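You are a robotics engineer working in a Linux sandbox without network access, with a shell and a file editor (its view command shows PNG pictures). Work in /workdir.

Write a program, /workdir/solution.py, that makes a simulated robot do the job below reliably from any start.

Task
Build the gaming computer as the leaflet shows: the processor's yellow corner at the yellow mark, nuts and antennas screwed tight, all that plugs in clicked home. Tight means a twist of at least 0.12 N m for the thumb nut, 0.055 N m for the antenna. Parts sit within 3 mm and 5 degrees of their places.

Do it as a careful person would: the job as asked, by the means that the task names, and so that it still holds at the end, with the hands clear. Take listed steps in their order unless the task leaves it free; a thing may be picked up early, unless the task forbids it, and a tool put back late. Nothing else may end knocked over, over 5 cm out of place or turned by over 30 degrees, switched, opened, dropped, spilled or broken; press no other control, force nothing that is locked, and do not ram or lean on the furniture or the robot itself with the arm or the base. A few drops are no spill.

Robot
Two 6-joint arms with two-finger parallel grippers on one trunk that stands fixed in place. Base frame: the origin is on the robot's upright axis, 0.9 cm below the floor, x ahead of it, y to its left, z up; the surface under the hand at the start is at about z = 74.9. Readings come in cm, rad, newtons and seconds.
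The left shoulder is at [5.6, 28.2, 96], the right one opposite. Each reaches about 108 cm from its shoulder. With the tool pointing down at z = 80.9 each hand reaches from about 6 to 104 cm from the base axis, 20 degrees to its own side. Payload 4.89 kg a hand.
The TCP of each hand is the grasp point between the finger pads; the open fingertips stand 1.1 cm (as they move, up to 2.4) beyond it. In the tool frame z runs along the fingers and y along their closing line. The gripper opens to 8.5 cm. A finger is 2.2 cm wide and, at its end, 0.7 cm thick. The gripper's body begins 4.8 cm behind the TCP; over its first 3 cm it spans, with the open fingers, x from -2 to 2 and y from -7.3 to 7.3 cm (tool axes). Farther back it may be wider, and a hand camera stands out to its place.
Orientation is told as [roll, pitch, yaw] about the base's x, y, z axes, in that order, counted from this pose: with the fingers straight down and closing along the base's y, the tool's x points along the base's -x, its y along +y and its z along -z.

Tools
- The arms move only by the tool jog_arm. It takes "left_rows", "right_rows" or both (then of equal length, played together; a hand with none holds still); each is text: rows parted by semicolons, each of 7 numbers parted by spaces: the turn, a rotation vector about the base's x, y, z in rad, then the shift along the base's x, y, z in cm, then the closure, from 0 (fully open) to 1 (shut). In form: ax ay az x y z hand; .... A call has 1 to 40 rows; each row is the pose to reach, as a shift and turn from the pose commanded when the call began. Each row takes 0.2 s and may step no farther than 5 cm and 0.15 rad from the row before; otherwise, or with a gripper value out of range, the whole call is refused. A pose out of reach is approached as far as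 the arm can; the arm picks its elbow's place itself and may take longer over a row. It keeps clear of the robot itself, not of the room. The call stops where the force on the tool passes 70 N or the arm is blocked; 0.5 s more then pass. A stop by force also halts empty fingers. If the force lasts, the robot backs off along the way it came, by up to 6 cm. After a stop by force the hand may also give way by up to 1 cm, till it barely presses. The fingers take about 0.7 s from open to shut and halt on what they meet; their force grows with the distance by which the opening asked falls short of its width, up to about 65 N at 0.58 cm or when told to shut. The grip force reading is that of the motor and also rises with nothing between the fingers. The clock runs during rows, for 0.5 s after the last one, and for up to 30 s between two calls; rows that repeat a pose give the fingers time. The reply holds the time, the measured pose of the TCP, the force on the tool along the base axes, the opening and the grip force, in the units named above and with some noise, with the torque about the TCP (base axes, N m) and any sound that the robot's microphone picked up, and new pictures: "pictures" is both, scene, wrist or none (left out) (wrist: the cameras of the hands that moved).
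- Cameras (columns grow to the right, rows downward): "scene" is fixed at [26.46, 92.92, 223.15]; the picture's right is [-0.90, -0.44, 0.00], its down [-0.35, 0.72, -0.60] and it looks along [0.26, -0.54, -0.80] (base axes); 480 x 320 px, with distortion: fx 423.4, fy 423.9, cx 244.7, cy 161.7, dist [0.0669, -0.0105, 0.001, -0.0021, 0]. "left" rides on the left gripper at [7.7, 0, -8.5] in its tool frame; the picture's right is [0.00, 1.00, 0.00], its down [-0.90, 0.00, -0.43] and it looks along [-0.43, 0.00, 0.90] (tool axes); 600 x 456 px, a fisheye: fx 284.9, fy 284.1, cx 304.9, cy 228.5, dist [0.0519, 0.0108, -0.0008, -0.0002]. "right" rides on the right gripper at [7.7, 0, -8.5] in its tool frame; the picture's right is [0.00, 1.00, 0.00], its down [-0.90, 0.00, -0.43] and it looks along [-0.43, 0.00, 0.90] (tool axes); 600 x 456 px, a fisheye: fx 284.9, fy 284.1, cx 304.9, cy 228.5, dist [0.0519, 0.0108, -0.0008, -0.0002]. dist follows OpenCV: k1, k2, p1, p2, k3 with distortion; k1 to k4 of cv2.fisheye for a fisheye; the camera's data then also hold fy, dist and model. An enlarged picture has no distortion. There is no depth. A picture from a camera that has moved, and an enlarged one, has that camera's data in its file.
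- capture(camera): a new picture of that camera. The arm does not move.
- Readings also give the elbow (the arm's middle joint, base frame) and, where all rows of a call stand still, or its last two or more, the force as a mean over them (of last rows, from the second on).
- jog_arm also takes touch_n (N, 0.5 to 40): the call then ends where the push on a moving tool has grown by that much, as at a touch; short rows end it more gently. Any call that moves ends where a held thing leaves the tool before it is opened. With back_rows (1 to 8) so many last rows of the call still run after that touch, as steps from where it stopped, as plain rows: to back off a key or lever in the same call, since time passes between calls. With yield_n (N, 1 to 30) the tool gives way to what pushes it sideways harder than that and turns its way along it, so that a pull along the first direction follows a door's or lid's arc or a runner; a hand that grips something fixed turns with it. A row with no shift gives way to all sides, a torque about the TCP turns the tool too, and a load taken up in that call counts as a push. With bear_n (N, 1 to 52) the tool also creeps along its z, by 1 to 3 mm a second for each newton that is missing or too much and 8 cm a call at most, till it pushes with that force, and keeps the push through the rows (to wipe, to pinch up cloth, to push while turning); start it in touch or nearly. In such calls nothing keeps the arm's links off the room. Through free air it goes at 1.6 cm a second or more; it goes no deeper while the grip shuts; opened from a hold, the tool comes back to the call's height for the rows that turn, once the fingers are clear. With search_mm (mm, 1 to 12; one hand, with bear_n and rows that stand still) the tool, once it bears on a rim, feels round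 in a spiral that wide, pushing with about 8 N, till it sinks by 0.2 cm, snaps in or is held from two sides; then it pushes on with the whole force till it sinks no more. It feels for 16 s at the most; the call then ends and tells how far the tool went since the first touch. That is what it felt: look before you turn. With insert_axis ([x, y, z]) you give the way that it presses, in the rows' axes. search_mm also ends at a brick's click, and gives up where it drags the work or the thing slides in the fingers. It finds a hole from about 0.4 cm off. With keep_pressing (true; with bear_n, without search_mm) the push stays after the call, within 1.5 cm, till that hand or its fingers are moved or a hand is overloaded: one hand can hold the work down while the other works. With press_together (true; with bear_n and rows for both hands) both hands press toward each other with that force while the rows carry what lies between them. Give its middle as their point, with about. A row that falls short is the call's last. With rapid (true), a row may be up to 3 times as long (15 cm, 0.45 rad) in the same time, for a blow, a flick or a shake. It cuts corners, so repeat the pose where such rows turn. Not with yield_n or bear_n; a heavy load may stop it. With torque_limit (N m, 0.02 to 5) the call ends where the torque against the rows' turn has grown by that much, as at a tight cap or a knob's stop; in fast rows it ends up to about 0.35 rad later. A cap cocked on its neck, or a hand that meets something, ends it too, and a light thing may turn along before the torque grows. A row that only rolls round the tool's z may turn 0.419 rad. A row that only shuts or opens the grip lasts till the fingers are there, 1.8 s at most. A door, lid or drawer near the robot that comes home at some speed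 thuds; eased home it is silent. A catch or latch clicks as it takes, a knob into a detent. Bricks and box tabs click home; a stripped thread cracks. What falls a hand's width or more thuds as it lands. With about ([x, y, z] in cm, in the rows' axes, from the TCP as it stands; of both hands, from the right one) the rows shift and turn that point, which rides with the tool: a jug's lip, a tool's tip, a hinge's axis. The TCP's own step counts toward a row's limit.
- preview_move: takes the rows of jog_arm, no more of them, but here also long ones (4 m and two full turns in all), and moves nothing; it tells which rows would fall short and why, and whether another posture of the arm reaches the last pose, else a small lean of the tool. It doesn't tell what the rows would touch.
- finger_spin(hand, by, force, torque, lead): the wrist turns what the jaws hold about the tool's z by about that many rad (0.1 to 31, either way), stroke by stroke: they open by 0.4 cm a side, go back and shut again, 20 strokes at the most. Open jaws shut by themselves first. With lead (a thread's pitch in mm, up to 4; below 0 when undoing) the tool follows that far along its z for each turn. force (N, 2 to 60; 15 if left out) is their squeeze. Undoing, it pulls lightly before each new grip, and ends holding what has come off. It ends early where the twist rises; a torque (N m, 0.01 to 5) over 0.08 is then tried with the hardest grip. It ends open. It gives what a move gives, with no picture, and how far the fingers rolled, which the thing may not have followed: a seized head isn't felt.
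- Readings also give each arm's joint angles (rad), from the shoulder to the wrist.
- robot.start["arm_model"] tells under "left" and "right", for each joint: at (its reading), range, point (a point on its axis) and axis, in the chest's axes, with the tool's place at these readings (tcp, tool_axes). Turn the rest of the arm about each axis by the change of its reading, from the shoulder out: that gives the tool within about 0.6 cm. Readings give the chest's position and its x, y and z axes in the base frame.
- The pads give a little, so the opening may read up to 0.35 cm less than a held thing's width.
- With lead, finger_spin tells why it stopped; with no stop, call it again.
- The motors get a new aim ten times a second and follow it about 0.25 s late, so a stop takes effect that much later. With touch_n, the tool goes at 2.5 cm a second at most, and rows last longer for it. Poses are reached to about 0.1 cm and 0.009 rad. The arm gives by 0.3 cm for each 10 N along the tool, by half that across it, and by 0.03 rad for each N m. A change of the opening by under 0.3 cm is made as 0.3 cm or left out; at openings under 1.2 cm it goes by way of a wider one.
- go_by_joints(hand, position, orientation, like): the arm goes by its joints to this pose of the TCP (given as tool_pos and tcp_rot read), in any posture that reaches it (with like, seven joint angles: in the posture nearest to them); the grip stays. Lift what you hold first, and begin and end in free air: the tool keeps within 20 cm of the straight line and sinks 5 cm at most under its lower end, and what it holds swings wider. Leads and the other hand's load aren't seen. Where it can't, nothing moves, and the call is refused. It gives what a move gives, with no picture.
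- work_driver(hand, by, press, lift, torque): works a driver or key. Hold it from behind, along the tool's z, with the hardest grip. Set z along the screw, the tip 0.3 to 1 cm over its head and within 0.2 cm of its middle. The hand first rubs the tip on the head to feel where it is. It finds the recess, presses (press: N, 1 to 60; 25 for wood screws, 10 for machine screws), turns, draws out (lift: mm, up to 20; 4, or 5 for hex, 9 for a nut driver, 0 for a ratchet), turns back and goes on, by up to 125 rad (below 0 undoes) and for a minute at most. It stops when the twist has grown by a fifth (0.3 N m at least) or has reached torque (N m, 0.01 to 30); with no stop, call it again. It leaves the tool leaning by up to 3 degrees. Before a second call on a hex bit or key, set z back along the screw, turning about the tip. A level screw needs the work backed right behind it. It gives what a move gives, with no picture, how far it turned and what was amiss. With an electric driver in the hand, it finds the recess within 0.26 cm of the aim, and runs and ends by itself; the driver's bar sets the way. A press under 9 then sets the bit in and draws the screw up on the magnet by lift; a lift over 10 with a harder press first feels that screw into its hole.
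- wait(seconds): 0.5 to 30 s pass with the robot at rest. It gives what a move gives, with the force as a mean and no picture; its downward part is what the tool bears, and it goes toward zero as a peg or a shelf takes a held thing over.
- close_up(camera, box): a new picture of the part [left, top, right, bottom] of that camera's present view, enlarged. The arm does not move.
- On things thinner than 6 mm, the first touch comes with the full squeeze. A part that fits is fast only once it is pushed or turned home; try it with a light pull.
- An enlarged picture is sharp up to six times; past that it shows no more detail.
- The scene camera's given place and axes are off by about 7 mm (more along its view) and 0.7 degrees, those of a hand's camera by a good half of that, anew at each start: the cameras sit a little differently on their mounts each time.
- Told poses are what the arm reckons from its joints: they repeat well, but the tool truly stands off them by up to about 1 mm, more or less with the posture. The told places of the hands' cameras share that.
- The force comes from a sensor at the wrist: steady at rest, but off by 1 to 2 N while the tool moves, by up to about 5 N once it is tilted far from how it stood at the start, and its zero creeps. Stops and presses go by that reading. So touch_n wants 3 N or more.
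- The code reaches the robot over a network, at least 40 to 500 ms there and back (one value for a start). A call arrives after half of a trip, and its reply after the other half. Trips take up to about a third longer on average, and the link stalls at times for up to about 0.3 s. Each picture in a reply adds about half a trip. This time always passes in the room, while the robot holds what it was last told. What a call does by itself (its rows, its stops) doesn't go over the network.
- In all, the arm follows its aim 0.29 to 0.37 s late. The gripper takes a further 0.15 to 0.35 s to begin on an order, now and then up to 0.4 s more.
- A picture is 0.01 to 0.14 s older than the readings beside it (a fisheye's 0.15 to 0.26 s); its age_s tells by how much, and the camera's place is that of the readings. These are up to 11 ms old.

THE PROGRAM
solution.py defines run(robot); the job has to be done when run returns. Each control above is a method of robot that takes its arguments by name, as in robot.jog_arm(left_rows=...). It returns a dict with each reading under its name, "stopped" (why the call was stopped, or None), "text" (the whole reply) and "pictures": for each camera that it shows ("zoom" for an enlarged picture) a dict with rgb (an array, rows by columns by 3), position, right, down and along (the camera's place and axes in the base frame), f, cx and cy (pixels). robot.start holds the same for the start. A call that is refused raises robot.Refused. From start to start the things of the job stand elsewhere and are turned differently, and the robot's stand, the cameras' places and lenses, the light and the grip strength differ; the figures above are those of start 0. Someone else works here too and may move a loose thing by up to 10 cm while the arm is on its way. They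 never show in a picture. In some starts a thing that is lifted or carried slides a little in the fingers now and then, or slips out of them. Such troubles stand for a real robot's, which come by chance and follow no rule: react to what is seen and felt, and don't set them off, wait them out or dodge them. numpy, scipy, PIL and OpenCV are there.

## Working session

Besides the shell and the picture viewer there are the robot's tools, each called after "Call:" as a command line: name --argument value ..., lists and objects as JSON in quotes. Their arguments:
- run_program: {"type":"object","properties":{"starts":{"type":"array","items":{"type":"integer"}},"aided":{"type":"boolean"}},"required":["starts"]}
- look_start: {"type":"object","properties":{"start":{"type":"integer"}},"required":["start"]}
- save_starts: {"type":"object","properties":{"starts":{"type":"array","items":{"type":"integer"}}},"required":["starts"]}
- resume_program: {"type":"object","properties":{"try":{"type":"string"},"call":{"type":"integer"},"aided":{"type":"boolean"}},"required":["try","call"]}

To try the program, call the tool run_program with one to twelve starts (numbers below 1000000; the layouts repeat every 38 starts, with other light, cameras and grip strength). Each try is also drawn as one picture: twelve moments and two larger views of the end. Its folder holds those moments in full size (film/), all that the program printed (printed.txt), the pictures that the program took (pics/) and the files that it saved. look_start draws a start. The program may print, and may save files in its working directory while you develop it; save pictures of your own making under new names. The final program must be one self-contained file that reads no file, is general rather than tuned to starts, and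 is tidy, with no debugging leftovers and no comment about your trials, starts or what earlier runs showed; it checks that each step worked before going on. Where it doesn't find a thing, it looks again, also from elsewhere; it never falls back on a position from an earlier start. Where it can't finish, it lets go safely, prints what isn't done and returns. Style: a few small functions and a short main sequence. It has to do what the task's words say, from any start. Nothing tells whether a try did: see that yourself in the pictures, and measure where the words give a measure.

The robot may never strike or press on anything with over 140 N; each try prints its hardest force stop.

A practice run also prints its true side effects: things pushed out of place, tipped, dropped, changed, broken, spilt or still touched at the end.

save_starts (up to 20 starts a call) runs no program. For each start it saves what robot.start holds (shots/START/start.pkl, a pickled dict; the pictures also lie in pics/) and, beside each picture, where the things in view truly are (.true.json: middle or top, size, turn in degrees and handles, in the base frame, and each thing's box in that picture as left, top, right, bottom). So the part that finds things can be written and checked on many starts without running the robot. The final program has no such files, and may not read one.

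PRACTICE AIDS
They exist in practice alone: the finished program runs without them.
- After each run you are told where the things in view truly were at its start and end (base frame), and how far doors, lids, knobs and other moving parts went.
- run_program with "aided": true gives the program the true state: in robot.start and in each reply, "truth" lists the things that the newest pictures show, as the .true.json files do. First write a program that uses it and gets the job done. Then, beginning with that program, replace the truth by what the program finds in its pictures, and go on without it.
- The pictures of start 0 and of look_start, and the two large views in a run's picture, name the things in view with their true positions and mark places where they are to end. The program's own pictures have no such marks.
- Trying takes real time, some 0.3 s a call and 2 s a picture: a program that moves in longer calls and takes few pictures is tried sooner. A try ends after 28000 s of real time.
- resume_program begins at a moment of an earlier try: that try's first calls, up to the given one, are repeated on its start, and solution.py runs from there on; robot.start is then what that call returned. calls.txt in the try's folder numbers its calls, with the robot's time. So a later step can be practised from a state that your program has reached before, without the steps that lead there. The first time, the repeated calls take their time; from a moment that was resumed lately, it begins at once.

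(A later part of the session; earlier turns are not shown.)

```bash
cd /workdir; cat src/a_geom.py src/b_shapes.py src/c_arm.py
```

```text
"""Builds the gaming computer of the leaflet with two arms and their hand cameras.

Every thing is a model of boxes and rods. The hand cameras fit these models to their pictures, a planner picks
an arm and a grip that is free of collisions at both ends, and each part is checked once it is in its seat.
Lengths are in cm, angles in rad; poses are 4 x 4 matrices in the base frame.
"""
import functools
import itertools
from dataclasses import dataclass

import cv2
import numpy as np
from scipy.optimize import least_squares
from scipy.spatial.transform import Rotation

X, Y, Z = np.eye(3)
RANDOM = np.random.default_rng(0)


class Trouble(Exception):
    """A step did not work."""


# ---------------------------------------------------------------------------------------------------- geometry

def pose(shift=(0, 0, 0), turn=(0, 0, 0)):
    """Poses from shifts and rotation vectors."""
    shift, turn = np.broadcast_arrays(np.asarray(shift, float), np.asarray(turn, float))
    T = np.tile(np.eye(4), shift.shape[:-1] + (1, 1))
    T[..., :3, :3] = Rotation.from_rotvec(turn.reshape(-1, 3).copy()).as_matrix().reshape(shift.shape + (3,))
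    T[..., :3, 3] = shift
    return T


def from_axes(x, y, z, origin=(0, 0, 0)):
    u, _, v = np.linalg.svd(np.c_[x, y, z])
    T = np.eye(4)
    T[:3, :3], T[:3, 3] = u @ v, origin
    return T


def scaling(factor):
    return np.diag([factor, factor, factor, 1.0])


def inv(T):
    return np.linalg.inv(T)


def apply(T, points):
    return np.asarray(points, float) @ T[:3, :3].T + T[:3, 3]


def carry(T, rows):
    """Moves items that consist of a point followed by vectors, by one pose or by many."""
    moved = rows @ np.swapaxes(T[..., None, :3, :3], -1, -2)
    moved[..., 0, :] += T[..., None, :3, 3]
    return moved


def about(point, change):
    """The motion that shifts by change[:3] and turns by change[3:] about a point."""
    return pose(point + change[..., :3], change[..., 3:6]) @ pose(-point)


def rotvec(T):
    return Rotation.from_matrix(T[..., :3, :3]).as_rotvec()


def norm(v):
    return np.sqrt(dot(v, v))


def dot(a, b):
    return np.einsum("...i,...i", a, b)


def unit(v):
    return v / (norm(v)[..., None] + 1e-12)


def gap(A, B):
    """How far apart two poses are: the distance and the angle."""
    return norm(A[..., :3, 3] - B[..., :3, 3]), norm(rotvec(inv(A) @ B))


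def corners(solids):
    signs = np.array([(1, *s) for s in itertools.product((-1, 1), repeat=3)])
    return (signs @ solids).reshape(solids.shape[:-3] + (-1, 3))


def clearance(movers, obstacles, enough=1.5):
    """For each set of boxes in movers, its distance from the obstacle boxes (a box: its middle and half axes)."""
    result = np.full(len(movers), float(enough))
    axes, halves = unit(obstacles[:, 1:]), norm(obstacles[:, 1:])
    for first in range(0, len(movers), 200):
        chunk = movers[first:first + 200]
        local = np.tensordot(chunk[:, :, 0], axes, (2, 2)) - dot(obstacles[:, :1], axes)
        rough = norm(np.maximum(abs(local) - halves, 0)) - norm(norm(chunk[:, :, 1:]))[..., None]
        i, j, n = np.nonzero(rough < enough)
        spans, apart = np.concatenate([chunk[i, j, 1:], obstacles[n, 1:]], 1), chunk[i, j, :1] - obstacles[n, :1]
        near = separation(unit(spans), spans, apart) < enough
        i, spans, apart = i[near], spans[near], apart[near]
        crossed = np.cross(spans[:, :3, None], spans[:, None, 3:]).reshape(-1, 9, 3) + 1e-6 * X
        np.minimum.at(result, first + i, separation(unit(np.concatenate([spans, crossed], 1)), spans, apart))
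    return result


def separation(directions, spans, apart):
    return (abs(dot(directions, apart)) - abs(directions @ np.swapaxes(spans, 1, 2)).sum(2)).max(1)


def hidden(points, eye, solids):
    """Which points lie behind one of the boxes, seen from the eye."""
    if not len(points):
        return np.zeros(0, bool)
    sight, offset = unit(points.mean(0) - eye), solids[:, 0] - eye
    solids = solids[norm(np.cross(offset, sight)) < norm(norm(solids[:, 1:])) + norm(np.ptp(points, axis=0))]
    halves = norm(solids[:, 1:])
    axes = unit(solids[:, 1:]) / np.maximum(halves - 0.02, 0.01)[..., None]
    start = np.tensordot(points, axes, (1, 2)) - dot(solids[:, :1], axes)
    way = dot(eye - solids[:, :1], axes) - start + 1e-9
    enter, leave = ((-np.sign(way) - start) / way).max(2), ((np.sign(way) - start) / way).min(2)
    return ((enter < leave) & (leave > 0) & (enter < 0.9)).any(1)


# ------------------------------------------------------------------------------------------------------ shapes

COLOURS = {"black": (52, 51, 50), "grey": (115, 114, 114), "white": (222, 222, 220), "board": (80, 160, 110),
           "green": (55, 195, 95), "teal": (15, 115, 90), "tray": (90, 120, 165), "blue": (25, 60, 155),
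           "purple": (85, 35, 135), "red": (165, 45, 35), "orange": (205, 105, 35), "yellow": (215, 190, 55),
           "gold": (165, 135, 35)}


@dataclass
class Shape:
    """Edge samples (point, direction, two face normals), skin samples (point, normal times area) with their
    colours, boxes that hold the thing and boxes that lie within it."""
    edges: np.ndarray
    skin: np.ndarray
    colours: np.ndarray
    solids: np.ndarray
    cores: np.ndarray

    def moved(self, T):
        return Shape(carry(T, self.edges), carry(T, self.skin), self.colours, carry(T, self.solids),
                     carry(T, self.cores))


def joined(*shapes):
    return Shape(*(np.concatenate(arrays) for arrays in zip(*(vars(shape).values() for shape in shapes))))


def box(x0, x1, y0, y1, z0, z1):
    low, high = np.array([x0, y0, z0]), np.array([x1, y1, z1])
    return np.vstack([(low + high) / 2, np.diag(abs(high - low) / 2)])


def spread(start, end, step):
    count = max(1, int(norm(end - start) / step))
    return start + np.outer((np.arange(count) + 0.5) / count, end - start)


def prism(outline, z0, z1, colour, core=1.0):
    """An upright convex prism; with no height, a mark that is printed on a face."""
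    low = np.c_[outline, np.full(len(outline), z0)]
    rise, middle, size = (z1 - z0) * Z, low.mean(0), np.ptp(low, axis=0)
    normals = unit(np.cross(np.roll(low, -1, 0) - low, Z))
    step = np.clip(size[:2].min() / 8, 0.6, 1.5)
    edges, skin = [], []
    for p, q, normal, before in zip(low, np.roll(low, -1, 0), normals, np.roll(normals, 1, 0)):
        lines = [(p + rise, q + rise, Z, normal), (p, q, -Z, normal), (p, p + rise, normal, before)]
        for start, end, a, b in lines if z1 > z0 else [(p, q, Z, Z)]:
            edges += [(point, unit(end - start), a, b) for point in spread(start, end, 0.3)]
        wall = [point for foot in spread(p, q, step) for point in spread(foot, foot + rise, step)]
        skin += [(point, normal * norm(q - p) * (z1 - z0) / len(wall)) for point in wall if z1 > z0]
    half = size * core / 2
    lid = [point for row in spread(middle - half * X, middle + half * X, step)
           for point in spread(row - half * Y, row + half * Y, step)]
    area = size[0] * size[1] * core / len(lid)
    skin += [(point + rise, Z * area) for point in lid] + [(point, -Z * area) for point in lid if z1 > z0]
    solids, cores = (np.array([np.vstack([middle + rise / 2, np.diag(size * share + rise) / 2])])[:int(z1 > z0)]
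                     for share in (1, core))
    skin = np.array(skin)[:len(skin) if colour else 0]
    return Shape(np.array(edges), skin, np.full(len(skin), colour, "U8"), solids, cores)


def block(x, y, width, depth, z0, z1, colour=None):
    return prism([x, y] + np.array([(-1, -1), (1, -1), (1, 1), (-1, 1)]) * [width / 2, depth / 2], z0, z1, colour)


def rod(x, y, diameter, z0, z1, colour=None):
    angles = np.linspace(0, 2 * np.pi, 12 if diameter < 1 else 24, endpoint=False)
    return prism([x, y] + diameter / 2 * np.c_[np.cos(angles), np.sin(angles)], z0, z1, colour, core=0.7)


def socket(x, y, width, depth, z0, z1, colour, wall=0.34):
    """A rim with a chamfered mouth, for a plug of the given width and depth."""
    return joined(block(x, y, width + 2 * wall, depth + 2 * wall, z0, z1, colour),
                  block(x, y, width + 0.3, depth + 0.3, z1, z1))


def hull(*sides):
    """A box for the jaws to take that has no edges of its own."""
    return Shape(np.zeros((0, 4, 3)), np.zeros((0, 2, 3)), np.zeros(0, "U8"), box(*sides)[None], np.zeros((0, 4, 3)))


def corner_mark(x, y, z):
    return prism(np.array([(x, y), (x + 0.7, y), (x, y + 0.7)]), z, z, "yellow", core=0.4)


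def tray(*fittings):
    rims = [block(x, y, w, d, 0, 1.0) for s in (-1, 1) for x, y, w, d in ((12.35 * s, 0, 0.5, 25), (0, 13.35 * s, 23, 0.5))]
    return joined(block(0, 0, 24.4, 26.4, 0, 0.4, "tray"), *rims, *fittings)


FRAME = joined(
    block(0, 0, 32.9, 20.9, 0.8, 1.2, "grey"), block(-5.32, 0, 21.85, 19.6, 1.84, 2, "board"),
    block(-15, 3.2, 1.59, 12.46, 2, 3.6, "white"), block(11.6, 6.2, 8.36, 6.95, 1.2, 3.58, "grey"),
    block(11.6, -4.8, 8.39, 10, 1.2, 1.8, "grey"), socket(9.8, 6.2, 1.2, 0.45, 3.58, 4.43, "black"),
    socket(-7.8, 3.6, 4, 4, 2, 2.53, "white"), socket(-8.5, -5, 3.4, 3.4, 2, 2.27, "grey", 0.21),
    socket(2.2, -5.8, 5, 0.8, 2, 3, "black"), socket(2.6, -8.7, 2.2, 0.16, 2, 2.8, "black"),
    socket(-8.3, -8.2, 8.4, 0.16, 2, 2.8, "black"), corner_mark(-10.7, 0.7, 2.01),
    *(socket(11.6, y, 7, 0.7, 1.8, 3.61, "black") for y in (-8.2, -4.8, -1.4)),
    *(block(x, 2.6, 0.84, 14, 2, 2.55, "white") for x in (0.8, 3.6)),
    *(rod(x, 3.6, *size, "white") for x in (-12.8, -2.8) for size in ((0.79, 2, 3.02), (0.42, 3.02, 4.55))),
    *(rod(-15, y, 0.43, 3.6, 4.6, "gold") for y in (-2, 8.5)))
LEFT_TRAY = tray(block(-7, -8.8, 2.4, 2.4, 0.4, 1.2, "grey"))
RIGHT_TRAY = tray(
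    block(6.5, -10, 6.36, 2.11, 0.4, 1.51, "grey"), block(6.5, -6.2, 3.55, 1.49, 0.4, 1.32, "grey"),
    block(-0.5, -9.5, 2.54, 1.8, 0.4, 1.35, "grey"), block(-2, 10.4, 12.6, 4.3, 0.4, 1.33, "grey"),
    *(block(x, -4, 1.49, 14.6, 0.4, 1.1, "grey") for x in (-9.2, -5.2)),
    *(block(6, y, 8.35, 2.04, 0.4, 2.33, "grey") for y in (-2.2, 1.4, 5)))
STANDING = from_axes(X, Z, -Y)


@dataclass
class Kind:
    """A sort of part, upright with the origin under its middle.

    grips: which of its boxes the jaws take, along which axis, how deep from its top, and at what cost.
    sinks: how far it goes from the mouth of its seat to home. turns: in how many ways it looks the same."""
    shape: Shape
    grips: tuple
    sinks: float
    turns: int = 1
    clicks: bool = False
    torque: float = 0


PROCESSOR = Kind(
    joined(block(0, 0, 3.52, 2.92, 0.17, 0.5, "white"), block(0, 0, 4, 4, 0, 0.17, "board"),
           corner_mark(-1.95, -1.95, 0.18)),
    ((0, 1, 0.27, 0),), 0.3)
COOLER = Kind(
    joined(block(0, 0, 5.5, 11, 0.6, 3.1, "grey"), block(0, 0, 4, 4, 0, 0.6, "orange"),
           block(0, 0, 11.57, 1.55, 0.32, 0.62, "white"), *(rod(x, 0, 0.6, 0.62, 0.62) for x in (-5, 5)),
           *(block(0, y, 4, 0.12, 3.1, 3.1) for y in 0.33 * (np.arange(1, 33) - 16.5)),
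           *(block(x, 0, 0.2, 11, 3.1, 3.49, "black") for x in (-2.65, 2.65)),
           *(block(0, y, 5.5, d, 3.1, 3.49, "black") for y, d in ((-5.4, 0.2), (0, 0.4), (5.4, 0.2)))),
    ((0, 0, 1.5, 0),), 1.5, turns=2)
NUT = Kind(
    joined(rod(0, 0, 1.88, 3, 4.4, "gold"), rod(0, 0, 1.1, 0, 3, "gold"), rod(0, 0, 0.46, 4.4, 4.4)),
    ((0, 0, 1.3, 0),), 1.2, turns=24, torque=0.12)
FAN = Kind(
    joined(block(0, 0, 5, 5, 0, 1.5, "black"), rod(0, 0, 4.74, 1.5, 1.5, "white")),
    ((0, 0, 0.9, 0), (0, 1, 0.9, 0)), 0.4, turns=4)
HEAT_SINK = Kind(
    joined(hull(-1.7, 1.7, -1.7, 1.7, 0, 1.5),
           block(0, 0, 3.4, 3.4, 0, 0.3, "blue"), *(block(0, 0.4 * n, 3.37, 0.11, 0.3, 1.5, "blue") for n in range(-4, 5))),
    ((0, 0, 1.0, 0), (0, 1, 1.0, 1)), 0.2, turns=2)
MEMORY = Kind(
    joined(block(0, 0, 0.62, 13.25, 0.66, 3.68, "red"), block(0, 0, 0.73, 10, 3.12, 3.9, "white"),
           block(0, -2.81, 0.13, 7.71, 0, 0.66, "yellow"), block(0, 4.01, 0.13, 5.31, 0, 0.66, "yellow")),
    ((0, 0, 1.3, 0),), 0.54, clicks=True)
SOUND_CARD = Kind(
    joined(block(0, 0, 5.4, 0.15, 0.83, 5, "blue"), block(0, 0, 4.6, 1.04, 0.83, 4.59, "white"),
           block(0, 0, 2.2, 0.16, 0, 0.83, "yellow")),
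    ((1, 1, 1.6, 0), (0, 0, 2.2, 0.5)), 0.79, turns=2, clicks=True)
POWER_MODULE = Kind(
    joined(block(0, 0, 5.28, 1.38, 1.08, 3.4, "yellow"), block(0, 0, 5, 0.8, 0, 1.08, "yellow")),
    ((0, 0, 1.9, 0), (0, 1, 1.9, 0.3)), 0.99, turns=2, clicks=True)
GRAPHICS_CARD = Kind(
    joined(hull(-7.2, 7.2, -1.9, 0.39, 0.83, 6.8),
           block(0, 0, 15, 0.16, 0.85, 6.8, "board"), block(0, -0.99, 14.45, 1.82, 1, 6.55, "black"),
           block(0, 0.235, 14.4, 0.31, 0.85, 6.6, "white"), block(0, -1, 10, 1.2, 6.55, 6.68, "orange"),
           block(-3.69, 0, 1.02, 0.16, 0, 0.85, "yellow"), block(0.66, 0, 7.08, 0.16, 0, 0.85, "yellow"),
           *(rod(x, 3.78, size, 1.9, 1.9, colour).moved(STANDING)
             for x in (-3.6, 3.6) for size, colour in ((5.04, "grey"), (1.63, "orange")))),
    ((0, 1, 2.4, 0),), 0.79, clicks=True)
FLASH_KEY = Kind(
    joined(block(0, 0, 1.74, 0.8, 1.12, 4.88, "green"), block(0, 0, 1.2, 0.45, 0, 1.12, "yellow")),
    ((0, 0, 2.2, 0), (0, 1, 2.2, 0.3)), 0.87, turns=2, clicks=True)
ANTENNA = Kind(
    joined(rod(0, 0, 1.26, 1.13, 8.3, "black"), rod(0, 0, 1.3, 0, 1.13, "gold"), hull(-0.3, 0.3, -0.3, 0.3, 8.3, 8.7)),
    ((0, 0, 2.2, 0),), 1.0, turns=24, torque=0.055)


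def drive(colour):
    return Kind(block(0, 0, 7, 0.7, 0, 10, colour), ((0, 0, 2.6, 0), (0, 1, 2.6, 0.5)), 1.82, turns=2, clicks=True)


# The leaflet's steps in order: name, kind, tray, place in that tray, seat in the frame.
STEPS = (
    ("processor", PROCESSOR, "left", (-7, -8.8, 1.2), (-7.8, 3.6, 2.2)),
    ("cooler", COOLER, "left", (4.5, -4.5, 0.4), (-7.8, 3.6, 2.7)),
    ("first thumb nut", NUT, "left", (-4.5, -3, 0.4), (-12.8, 3.6, 3.32)),
    ("second thumb nut", NUT, "left", (-9, -3, 0.4), (-2.8, 3.6, 3.32)),
    ("first fan", FAN, "left", (8, 8, 0.4), (-7.8, 6.35, 5.8)),
    ("second fan", FAN, "left", (1.2, 8, 0.4), (-7.8, 0.85, 5.8)),
    ("heat sink", HEAT_SINK, "left", (-6.8, 3.5, 0.4), (-8.5, -5, 2.05)),
    ("first memory stick", MEMORY, "right", (-9.2, -4, 0.45), (0.8, 2.6, 2)),
    ("second memory stick", MEMORY, "right", (-5.2, -4, 0.45), (3.6, 2.6, 2)),
    ("power module", POWER_MODULE, "right", (6.5, -10, 0.45), (2.2, -5.8, 2)),
    ("sound card", SOUND_CARD, "right", (6.5, -6.2, 0.45), (2.6, -8.7, 2)),
    ("graphics card", GRAPHICS_CARD, "right", (-2, 10.4, 0.45), (-8.3, -8.2, 2)),
    ("purple drive", drive("purple"), "right", (6, -2.2, 0.4), (11.6, -1.4, 1.8)),
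    ("orange drive", drive("orange"), "right", (6, 1.4, 0.4), (11.6, -8.2, 1.8)),
    ("teal drive", drive("teal"), "right", (6, 5, 0.4), (11.6, -4.8, 1.8)),
    ("flash key", FLASH_KEY, "right", (-0.5, -9.5, 0.45), (9.8, 6.2, 3.6)),
    ("first antenna", ANTENNA, "left", (-4.5, 10, 0.4), (-15, 8.5, 3.6)),
    ("second antenna", ANTENNA, "left", (-9, 10, 0.4), (-15, -2, 3.6)))


def fingertip(opening):
    """How far the fingertips stand beyond the TCP."""
    return np.sqrt(5.7 ** 2 - (opening / 2 - 0.6) ** 2) - 3.27


def open_pads():
    """The two pads of the open hand as its camera sees them, in tool axes."""
    angles, tip = np.linspace(0, np.pi / 2, 5), fingertip(8.5)
    corner = [0.61, tip - 0.49] + 0.49 * np.c_[np.cos(angles), np.sin(angles)]
    outline = np.vstack([(-1.1, tip - 3.73), (1.1, tip - 3.73), corner, corner[::-1] * [-1, 1]])
    pad = joined(prism(outline, 4.26, 4.41, None, 0.9), prism(outline, 4.41, 4.92, None, 0.9)).moved(STANDING)
    return joined(pad, pad.moved(pose(turn=np.pi * Z)))


def gripper(opening):
    """The boxes of a hand in its tool axes, the two pads first."""
    y, tip = opening / 2, fingertip(opening)
    finger = [(1.1, y, y + 0.75, tip - 3.8, tip), (0.75, y + 0.7, y + 1.35, tip - 3.9, tip - 0.65),
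              (1.45, y + 0.3, 0.85 * y + 3.8, tip - 5.6, tip - 3.8), (2, y + 0.3, 0.5 * y + 5.3, tip - 7.5, tip - 5.6)]
    body = [(-2, 2, -3.8, 3.8, -8, -4.9), (-2, 2, -7.3, 7.3, -10.8, tip - 7.5), (-5.5, 3.3, -3.8, 3.8, -11.6, -7.9),
            (6.2, 9.8, -1.6, 1.6, -12, -8.1), (3, 7, -1.6, 1.6, -13.5, -10), (-3.9, 3.9, -3.9, 3.9, -30, -10.3)]
    return np.array([box(-x, x, side * y0, side * y1, z0, z1) for x, y0, y1, z0, z1 in finger for side in (-1, 1)]
                    + [box(*sides) for sides in body])


# -------------------------------------------------------------------------------------------------------- arms

DOWN = np.diag([-1.0, 1, -1, 1])
UPPER_ARM, FOREARM, SIDE_STEP, WRIST, HAND = 42.5, 39.2, 13.4, 10.0, 24.2
STRETCH, WIDEST = UPPER_ARM + FOREARM - 0.6, 8.5


def camera_pose(picture):
    return from_axes(picture["right"], picture["down"], picture["along"], picture["position"])


def in_reach(postures):
    """These postures, drawn in as far as the arm's length asks."""
    postures = np.array(postures)
    postures[..., 1] = np.clip(postures[..., 1], 22, np.sqrt(STRETCH ** 2 - postures[..., 2] ** 2))
    return postures


class Arm:
    """One arm. Its posture is told by six numbers: the azimuth of the arm's plane, the wrist's radius and height
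    in that plane, and the wrist's pitch, swing and roll."""

    def __init__(self, robot, side):
        self.robot, self.side, self.sign = robot, side, 1 if side == "left" else -1
        self.base = np.array([6, 42 * self.sign, 96.0])
        self.load = self.hold = None
        self.read(robot.start)
        self.aim, self.opening = self.tool, WIDEST
        self.mount, self.lens = inv(self.tool) @ camera_pose(robot.start["pictures"][side]), np.eye(4)

    def read(self, reply):
        turn = Rotation.from_euler("xyz", reply[self.side + "_tcp_rot"]).as_rotvec()
        self.tool = pose(reply[self.side + "_tool_pos"], turn) @ DOWN
        self.width = reply[self.side + "_gripper_width"]
        self.force = np.array(reply[self.side + "_force"])
        if self.load:
            self.load.pose = self.tool @ self.hold
        return reply

    def posture(self, tool):
        wrist = tool[..., :3, 3] - HAND * tool[..., :3, 2] - self.base
        radius = np.sqrt(np.maximum(dot(wrist[..., :2], wrist[..., :2]) - SIDE_STEP ** 2, 1))
        azimuth = np.arctan2(wrist[..., 1], wrist[..., 0]) + self.sign * np.arctan2(SIDE_STEP, radius)
        local = pose(turn=-azimuth[..., None] * Z) @ tool @ DOWN
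        dip, swing, roll = Rotation.from_matrix(local[..., :3, :3]).as_euler("YXZ").T
        return np.stack([azimuth, radius - WRIST * np.cos(dip), wrist[..., 2] + WRIST * np.sin(dip), -dip, swing, roll], -1)

    def wrist_pose(self, posture, pitch):
        azimuth, radius, height = posture.T[:3, ..., None]
        place = radius * X - self.sign * SIDE_STEP * Y + height * Z
        return pose(self.base, azimuth * Z) @ pose(place, -pitch[..., None] * Y)

    def tool_at(self, posture):
        swing, roll = posture.T[4:, ..., None]
        wrist = self.wrist_pose(posture, posture[..., 3])
        return wrist @ pose(WRIST * X, swing * X) @ pose(-HAND * Z, roll * Z) @ DOWN

    def above(self, tool, height):
        return self.tool_at(in_reach(self.posture(pose(height * Z) @ tool)))

    def spare(self, tool):
        """How much reach is left at these poses; below zero where a joint would be beyond its range."""
        _, radius, height, pitch, swing, roll = self.posture(tool).T
        allowed = (abs(roll) < 2.97) & (abs(swing) < 1.15) & (pitch > -1) & (pitch < 2) & (radius > 20)
        return np.where(allowed, STRETCH - np.hypot(radius, height), -9)

    def solids(self, tools, hand=None):
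        """The boxes of hand, wrist and forearm at each of these poses."""
        posture, s = self.posture(tools), self.sign
        span = np.minimum(norm(posture[:, 1:3]), UPPER_ARM + FOREARM)
        bend = np.arccos(np.clip((FOREARM ** 2 + span ** 2 - UPPER_ARM ** 2) / (2 * FOREARM * span), -1, 1))
        slope = np.arctan2(posture[:, 2], posture[:, 1]) - bend
        wrist = np.array([box(-5.8, 7, -4, 4, -4, 4), box(-4, 4, 4 * s, 18.5 * s, -4, 4)])
        forearm = np.array([box(-FOREARM, 0, 8.5 * s, 17 * s, -4.2, 4.2)])
        return np.concatenate([carry(tools, gripper(self.width) if hand is None else hand),
                               carry(self.wrist_pose(posture, posture[:, 3]), wrist),
                               carry(self.wrist_pose(posture, slope), forearm)], 1)

    @property
    def body(self):
        return self.solids(self.tool[None])[0]

    def jog(self, tools, **options):
        """Plays these poses as rows, in as many calls as it takes or until a call is stopped."""
        for first in range(0, len(tools), 40):
            chunk = np.array(tools[first:first + 40])
            rows = np.c_[rotvec(chunk @ inv(self.aim)), chunk[:, :3, 3] - self.aim[:3, 3],
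                         np.full(len(chunk), 1 - self.opening / WIDEST)]
            text = ";".join(" ".join(f"{number:.5f}" for number in row) for row in rows)
            reply = self.read(self.robot.jog_arm(**{self.side + "_rows": text}, **options))
            distance, angle = gap(self.tool, chunk[-1])
            if reply["stopped"] or distance > 0.4 or angle > 0.03:
                self.aim = self.tool
                return dict(reply, stopped=reply["stopped"] or "fell short")
            self.aim = chunk[-1]
        return reply

    def line(self, goal, step=2.0, rest=1, **options):
        """Moves the tool straight to a pose."""
        distance, angle = gap(self.aim, goal)
        count = int(max(distance / step, angle / 0.1)) + 1
        change = np.r_[goal[:3, 3] - self.aim[:3, 3], rotvec(goal @ inv(self.aim))]
        shares = np.minimum(np.arange(1, count + rest + 1) / count, 1)
        return self.jog(about(self.aim[:3, 3], np.outer(shares, change)) @ self.aim, **options)

    def shift(self, by, **options):
        return self.line(pose(by) @ self.aim, **options)

    def jaws(self, opening):
        self.opening = float(np.clip(opening, 0, WIDEST))
        return self.jog([self.aim] * 2)

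    def path(self, postures):
        """The tool's poses along straight lines between postures, at most one row apart."""
        tools = []
        for start, end in zip(postures, postures[1:]):
            probe = self.tool_at(np.linspace(start, end, 13))
            distance, angle = gap(probe[:-1], probe[1:])
            count = int(12 * max(distance.max() / 4.4, angle.max() / 0.135)) + 1
            shares = np.r_[np.arange(count) + 0.5, count] / count
            tools += list(self.tool_at(start + np.outer(shares, end - start)))
        return np.array(tools)
```

```bash
cd /workdir; cat src/d_world.py src/e_plan.py src/f_vision.py
```

```text
# ------------------------------------------------------------------------------------------------------ things


LEAFLET = block(0, 15.3, 42, 29.7, -0.3, 0, "white").moved(pose(turn=np.pi / 3 * X))


class Thing:
    def __init__(self, name, shape, scale, place):
        self.name, self.shape, self.scale, self.pose = name, shape.moved(scaling(scale)), scale, place
        self.middle = (corners(self.shape.solids).min(0) + corners(self.shape.solids).max(0)) / 2

    @property
    def centre(self):
        return apply(self.pose, self.middle)

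    @property
    def solids(self):
        return carry(self.pose, self.shape.solids)

    @property
    def cores(self):
        return carry(self.pose, self.shape.cores)


class Part(Thing):
    def __init__(self, name, kind, holder, nest, seat):
        super().__init__(name, kind.shape, holder.scale, holder.pose @ pose(np.multiply(nest, holder.scale)))
        self.kind, self.holder, self.seat = kind, holder, pose(np.multiply(seat, holder.scale))
        self.turns = pose(turn=np.outer(np.arange(kind.turns) * 2 * np.pi / kind.turns, Z))
        self.done = False


# ---------------------------------------------------------------------------------------------------- planning

SLACK = 0.7
TILTS = np.radians(np.arange(-60, 61, 7.5))


@dataclass
class Grips:
    """Ways to hold a part: the tool's pose in the part's axes, the width between the jaws, the way out of the
    grip, what it costs, and whether the part can be mounted so."""
    tool: np.ndarray
    width: np.ndarray
    out: np.ndarray
    cost: np.ndarray
    mounts: np.ndarray

    def __getitem__(self, which):
        return Grips(*(values[which] for values in vars(self).values()))

    def hands(self):
        """The boxes of the hand as it comes, with the jaws a little open, and of its pads once they are shut."""
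        made = {w: np.concatenate([gripper(w + SLACK), gripper(w + 0.2)[:2]]) for w in set(np.ravel(self.width))}
        return np.array([made[w] for w in np.ravel(self.width)]).reshape(-1, 16, 4, 3)


def side_grips(solid, axis, out, bite):
    """Grips that close along an axis of a box and come in over one of its sides."""
    half, closing = norm(solid[1:]), np.eye(3)[axis]
    sideways, width = np.cross(closing, out), 2 * half[axis]
    room = max(half @ abs(sideways) - 1.2, 0)
    count = int(room / 1.4 + 0.3)
    for offset, tilt, sign in itertools.product(np.arange(-count, count + 1) * room / max(count, 1), TILTS, (1, -1)):
        along = np.sin(tilt) * sideways - np.cos(tilt) * out
        pad = solid[0] + offset * sideways + (half @ abs(out) - bite + 1.1 * (np.cos(tilt) + abs(np.sin(tilt)))) * out
        tool = from_axes(np.cross(sign * closing, along), sign * closing, along, pad + (1.1 - fingertip(width)) * along)
        yield tool, width, out * (bite + 2), 2 * tilt ** 2 + 0.15 * offset ** 2


@functools.lru_cache(None)
def grips_of(part):
    kind, rows = part.kind, []
    mounting = {(index, axis): (bite * part.scale, cost) for index, axis, bite, cost in kind.grips}
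    for (index, solid), axis, out in itertools.product(enumerate(part.shape.solids[:2]), range(3), (X, Y, Z, -X, -Y, -Z)):
        size = 2 * norm(solid[1:])
        if out[axis] == 0 and 0.4 < size[axis] < WIDEST - SLACK and (np.delete(size, axis).min() > 0.6 or kind is PROCESSOR
                                                                     or (index, axis) in mounting):
            mounts = out[2] > 0 and (index, axis) in mounting
            bite, extra = mounting[index, axis] if mounts else (np.clip(size @ abs(out) - 0.25, 0.25, 2.2), 1)
            rows += [(tool, width, way, cost + extra if mounts else cost / 4 + extra, mounts and cost < 4)
                     for tool, width, way, cost in side_grips(solid, axis, out, bite)]
    grips = Grips(*map(np.array, zip(*rows)))
    return grips[clearance(carry(grips.tool, grips.hands()), part.shape.cores, 0.1) > 0.01]


def grip_costs(arm, grips, place, obstacles, rise):
    """What each grip costs with the part at a place and in each of its alike turns; infinite where it can't be."""
    hands, costs = grips.hands(), np.full((len(place), len(grips.cost)), np.inf)
    for row, T in zip(costs, place):
        tools = T @ grips.tool
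        spare = np.minimum(arm.spare(tools), arm.spare(pose(rise * Z) @ tools))
        ok = np.nonzero((spare > 0) & (grips.out @ T[2, :3] > 0.6 * norm(grips.out)))[0]
        if len(ok):
            solids = arm.solids(tools[ok], hands[ok])
            room = np.minimum(clearance(solids[:, [0, 1, 2, 3, 14, 15]], obstacles, 0.6),
                              clearance(np.delete(solids, [0, 1, 2, 3, 14, 15], 1), obstacles, 0.9) - 0.2)
            roll = np.maximum(abs(arm.posture(tools[ok])[:, 5]) - 1.5, 0)
            cost = grips.cost[ok] / 2 + 0.12 * np.maximum(3 - spare[ok], 0) ** 2 + 1.5 * (0.6 - room) + 0.1 * roll ** 2
            row[ok] = np.where(room > 0.08, cost, np.inf)
    return costs


# ------------------------------------------------------------------------------------------------------ vision

DIRECTIONS = 8


def hue_plane(rgb):
    """A colour's place in the plane of hue and saturation, and the logarithm of its brightness."""
    red, green, blue = np.moveaxis(np.asarray(rgb, np.float32), -1, 0)
    value = np.maximum(np.maximum(red, green), blue) + 12
    return np.stack([red - (green + blue) / 2, 0.87 * (green - blue)], -1) / value[..., None], np.log(value)


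class View:
    """An enlarged picture from a hand's camera, with the boxes of the arms that may hide things in it."""

    def __init__(self, picture, arm, blockers):
        self.rgb, self.arm, self.blockers = picture["rgb"], arm, blockers
        self.focal, self.middle, self.told = picture["f"], np.array([picture["cx"], picture["cy"]]), camera_pose(picture)
        self.size = np.array(self.rgb.shape[1::-1])
        self.image = cv2.GaussianBlur(np.sqrt(self.rgb.astype(np.float32) + 12), (0, 0), 0.8)
        self.grain = max(0.12, 2 * float(np.median(norm(np.diff(self.image[::4], axis=1)))))

    @property
    def pose(self):
        return self.told @ self.arm.lens

    @property
    def tool(self):
        return self.told @ inv(self.arm.mount)

    def pixels(self, points):
        """Where points, given in the camera's axes, are in the picture."""
        return self.middle + self.focal * points[..., :2] / np.maximum(points[..., 2:], 1)

    def shows(self, pixels):
        return ((pixels > 4) & (pixels < self.size - 5)).all(-1)

    def evidence(self):
        """For each named colour and each direction of an edge, how much every pixel speaks for it."""
        hue, light = hue_plane(cv2.GaussianBlur(self.rgb, (0, 0), 0.8))
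        layers = []
        for colour in COLOURS.values():
            own_hue, own_light = hue_plane(colour)
            paler = dot(hue - own_hue, own_hue / max(norm(own_hue), 0.2))
            miss = (dot(hue - own_hue, hue - own_hue) - 0.6 * paler ** 2) / 0.13 ** 2 + (light - own_light) ** 2 / 0.5 ** 2
            likely = np.exp(-miss / 2)
            layers.append(np.minimum(np.log(0.35 + 0.65 * likely / min(likely.mean() + 0.01, 0.2)), 1.5))
        slopes = [cv2.Sobel(self.image, -1, *order) / 8 for order in ((1, 0), (0, 1))]
        strength = dot(slopes[0], slopes[0]) + dot(slopes[1], slopes[1])
        for angle in np.arange(DIRECTIONS) * np.pi / DIRECTIONS:
            across = float(np.cos(angle)) * slopes[1] - float(np.sin(angle)) * slopes[0]
            layers.append((dot(across, across) / (strength + 1e-9)) ** 8 * strength / (strength + self.grain ** 2))
        free = np.ones(self.rgb.shape[:2], np.float32)
        for outline in corners(carry(inv(self.pose), self.blockers)[:, None]):
            if outline[:, 2].min() > 1:
                cv2.fillConvexPoly(free, cv2.convexHull(self.pixels(outline).astype(np.int32)), 0)
        return np.array(layers, np.float32), free

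    def softened(self, blur):
        """The evidence at a size that forgives a miss of so many pixels, and the factor that it was shrunk by."""
        layers, free = self.evidence
        shrink, soft = min(1, 1.2 / blur), []
        for index, layer in enumerate(layers):
            if index >= len(COLOURS):
                layer = cv2.dilate(layer, np.ones((2 * round(blur / 2) + 1,) * 2, np.uint8))
                layer = layer - 0.7 * cv2.blur(layer, (int(12 * blur) + 9,) * 2)
            small = cv2.resize(layer * free, None, fx=shrink, fy=shrink, interpolation=cv2.INTER_AREA)
            soft.append(cv2.GaussianBlur(small, (0, 0), 0.8))
        return np.array(soft), shrink

    def crossings(self, pixels, tangents, reach):
        """Across each model edge: the offsets of the picture's edges and their strengths, in half pixels' steps."""
        normals, offsets = tangents[:, ::-1] * [-1, 1], np.arange(-reach - 1, reach + 1.1, 0.5)
        lines = pixels[:, None] + offsets[:, None] * normals[:, None]
        profile = np.mean([cv2.remap(self.image, (lines + s * tangents[:, None]).astype(np.float32), None, cv2.INTER_LINEAR,
                                     borderMode=cv2.BORDER_REPLICATE) for s in (-3, -1, 1, 3)], 0)
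        slope = norm(profile[:, 2:] - profile[:, :-2])
        before, peak, after = slope[:, :-2], slope[:, 1:-1], slope[:, 2:]
        fine = np.clip(0.25 * (before - after) / (before + after - 2 * peak - 1e-6), -0.25, 0.25)
        return offsets[2:-2] + fine, (peak > before) * (peak >= after) * peak ** 2 / (peak ** 2 + self.grain ** 2)


def outlined(edges):
    """Which edge samples, given in a camera's axes, are creases that face it or lie on the outline."""
    a, b = dot(edges[..., 0, :], edges[..., 2, :]) < 0, dot(edges[..., 0, :], edges[..., 3, :]) < 0
    bend = dot(edges[..., 2, :], edges[..., 3, :]) / dot(edges[..., 2, :], edges[..., 2, :])
    return np.where((bend > 0.5) & (bend < 0.999), a ^ b, a | b)


def bare(shape):
    """Edge and skin samples without those that the shape itself covers."""
    axes = shape.cores[:, 1:] / dot(shape.cores[:, 1:], shape.cores[:, 1:])[..., None]

    def outside(points):
        return (abs(np.tensordot(points, axes, (1, 2)) - dot(shape.cores[:, :1], axes)).max(2) > 0.99).all(1)

    open_edges = outside(shape.edges[:, 0] + 0.05 * shape.edges[:, 3])
    open_skin = np.all([outside(shape.skin[:, 0] + d * unit(shape.skin[:, 1])) for d in (0.05, 0.35, 0.7)], 0)
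    return shape.edges[open_edges], shape.skin[open_skin], shape.colours[open_skin]


def likeness(views, shape, poses, slack, samples=120):
    """How well the shape's colours and edges fit the pictures at each pose, give or take slack cm."""
    edges, skin, colours = bare(shape)
    area = norm(skin[:, 1])
    area /= np.sqrt((colours[:, None] == colours) @ area)
    chosen = RANDOM.choice(len(skin), samples, p=area / area.sum())
    skin, colours = skin[chosen], np.array([list(COLOURS).index(name) for name in colours[chosen]])
    edges = edges[RANDOM.permutation(len(edges))[:samples]]
    sums = np.zeros((2, 2, len(poses)))
    for view in views:
        local = (inv(view.pose) @ poses).astype(np.float32)
        layers, shrink = view.softened(max(slack * view.focal / np.median(norm(local[:, :3, 3])), 1))

        def tally(layer, pixels, counts):
            column, row = np.clip((pixels + 0.5) * shrink, 0, np.array(layers.shape[:0:-1]) - 1).astype(int).transpose(2, 0, 1)
            inside = counts & view.shows(pixels)
            return (layers[layer, row, column] * inside).sum(1), (inside.sum(1) + counts.sum(1)) / 2 + 1

        for part in np.array_split(np.arange(len(poses)), len(poses) * samples // 200000 + 1):
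            faces, lines = carry(local[part], skin.astype(np.float32)), carry(local[part], edges.astype(np.float32))
            sums[0][:, part] += tally(colours, view.pixels(faces[:, :, 0]), dot(faces[:, :, 0], faces[:, :, 1]) < 0)
            pixels = view.pixels(lines[:, :, 0])
            run = view.pixels(lines[:, :, 0] + 0.1 * lines[:, :, 1]) - pixels
            direction = np.rint(np.arctan2(run[..., 1], run[..., 0]) * DIRECTIONS / np.pi).astype(int) % DIRECTIONS
            sums[1][:, part] += tally(len(COLOURS) + direction, pixels, outlined(lines))
    return sums[0, 0] / sums[0, 1] + 3 * sums[1, 0] / sums[1, 1]


def search(views, shape, poses, jitter, tries=2400):
    """The likeliest poses near a coarse set of guesses, best first, with their scores. jitter: how far off a guess
    may be, as a shift, a turn and a change of size."""
    middle, slack = corners(shape.solids).mean(0), max(jitter[:3])
    scores = likeness(views, shape, poses, slack)
    for share, kept in ((1, 60), (0.6, 30), (0.35, 15), (0.2, 8), (0.1, 5)):
        poses = np.repeat(poses[np.resize(np.argsort(-scores), kept), None], tries // kept, 1)
        change = RANDOM.normal(size=poses.shape[:2] + (7,)) * np.multiply(jitter, share)
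        change[:, 0] = 0
        poses = about(poses[..., :3, :3] @ middle + poses[..., :3, 3], change) @ poses
        poses[..., :3, :3] *= 1 + change[..., 6, None, None]
        scores = likeness(views, shape, poses.reshape(-1, 4, 4), 0.6 * share * slack, 300).reshape(len(poses), -1)
        poses, scores = poses[np.arange(len(poses)), scores.argmax(1)], scores.max(1)
    return poses[np.argsort(-scores)], np.sort(scores)[::-1]


def edge_rows(view, shape, blockers, place, nudged):
    """The model's visible edge samples in one picture: pixels, tangents, and how they move with each unknown."""
    edges = carry(place, shape.edges)
    seen = np.nonzero(outlined(edges) & view.shows(view.pixels(edges[:, 0])) & (edges[:, 0, 2] > 2))[0]
    facing = dot(edges[seen, :1], edges[seen, 2:]) < 0
    solids = np.concatenate([carry(place, shape.cores), carry(inv(view.pose), blockers)])
    seen = seen[~hidden(edges[seen, 0] + 0.03 * (edges[seen, 2:] * facing[..., None]).sum(1), np.zeros(3), solids)]
    points, pixels = shape.edges[seen, 0], view.pixels(edges[seen, 0])
    tangents = unit(view.pixels(edges[seen, 0] + 0.01 * edges[seen, 1]) - pixels)
    slopes = np.array([dot(view.pixels(apply(T, points)) - pixels, tangents[:, ::-1] * [-1, 1]) for T in nudged]).T
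    return pixels, tangents, slopes, np.hypot(0.7, 0.02 * view.focal / edges[seen, 0, 2])


def leverage(slopes):
    """Weights for edge samples, by which the few that alone tell of an unknown count for more."""
    weights = dot(slopes @ inv(slopes.T @ slopes / len(slopes) + np.eye(slopes.shape[1])), slopes) + 1
    return weights / weights.sum()


def settle(offsets, strengths, slopes, doubt, x, starts):
    """From each start, the nearest step of the unknowns that puts the model's edges on the pictures' edges.
    Returns the steps, best first, and the share of the edges that each of them finds."""
    rows, weights, steps = np.arange(len(slopes)), leverage(slopes), starts
    products = (slopes[:, :, None] * slopes[:, None]).reshape(len(slopes), -1)
    for width, kept in ((3, 150), (1.7, 80), (1.2, 40), (0.9, 20)) if len(starts) > 1 else ((1.3, 1), (0.9, 1), (0.9, 1)):
        blur = 2 * width * float(np.median(doubt))
        near, pull = (np.pad(cv2.GaussianBlur(table, (0, 1), blur, borderType=cv2.BORDER_CONSTANT), ((0, 0), (1, 1)))
                      for table in (strengths, strengths * offsets))
        pull, near = pull / (near + 1e-9), np.minimum(2.5 * blur * near, 1)
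        for last in (False, False, False, True):
            columns = np.clip(2 * steps @ slopes.T + near.shape[1] / 2, 0, near.shape[1] - 1).astype(int)
            shares = near[rows, columns] @ weights
            best = np.argsort(0.002 * dot(x + steps, x + steps) - shares)[:kept]
            steps, shares, columns = steps[best], shares[best], columns[best]
            if not last:
                trust = 0.15 * near[rows, columns] / (near[rows, columns] + 0.15) / doubt ** 2
                normal = (trust @ products).reshape(-1, len(x), len(x)) + np.eye(len(x))
                steps = np.linalg.solve(normal, ((trust * pull[rows, columns]) @ slopes - x)[..., None])[..., 0]
    return steps, shares


def fit(sightings, places, sigma):
    """Fits unknowns, each near zero within its sigma, so that model edges lie on the pictures' edges.

    sightings: (view, shape, boxes that may hide it). places(x): each shape's pose in its camera's axes.
    Returns the unknowns and the share of the model's edges that were found."""
    x, nudges = np.zeros(len(sigma)), 0.01 * np.eye(len(sigma))
    for spreads in ((1.2, 0.6, 0.3), (0.5,), ()):
        variants = np.array([places((x + nudge) * sigma) for nudge in nudges])
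        rows = [(sighting[0], *edge_rows(*sighting, T, variants[:, n]))
                for n, (sighting, T) in enumerate(zip(sightings, places(x * sigma)))]
        rows = [row for row in rows if len(row[1])]
        if sum(len(row[1]) for row in rows) < 12:
            return x * sigma, 0.0
        slopes, doubt = 100 * np.vstack([row[3] for row in rows]), np.hstack([row[4] for row in rows])
        reach = int(np.clip(3 * max(spreads, default=0) * np.percentile(norm(slopes), 80), 10, 120))
        offsets, strengths = map(np.vstack, zip(*(row[0].crossings(*row[1:3], reach) for row in rows)))
        steps = np.zeros((1, len(x)))
        for width in spreads:
            jumps = RANDOM.normal(size=(1500, len(x))) * RANDOM.random((1500, 1)) * (RANDOM.random((1500, len(x))) < 0.7)
            starts = np.vstack([steps, steps[RANDOM.integers(len(steps), size=1500)] + 2 * width * jumps])
            some = slice(None, None, len(slopes) // 700 + 1)
            steps = settle(offsets[some], strengths[some], slopes[some], doubt[some], x, starts)[0]
        steps, shares = settle(offsets, strengths, slopes, doubt, x, steps[:1])
        x = x + steps[0]
    return x * sigma, float(shares[0])
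```

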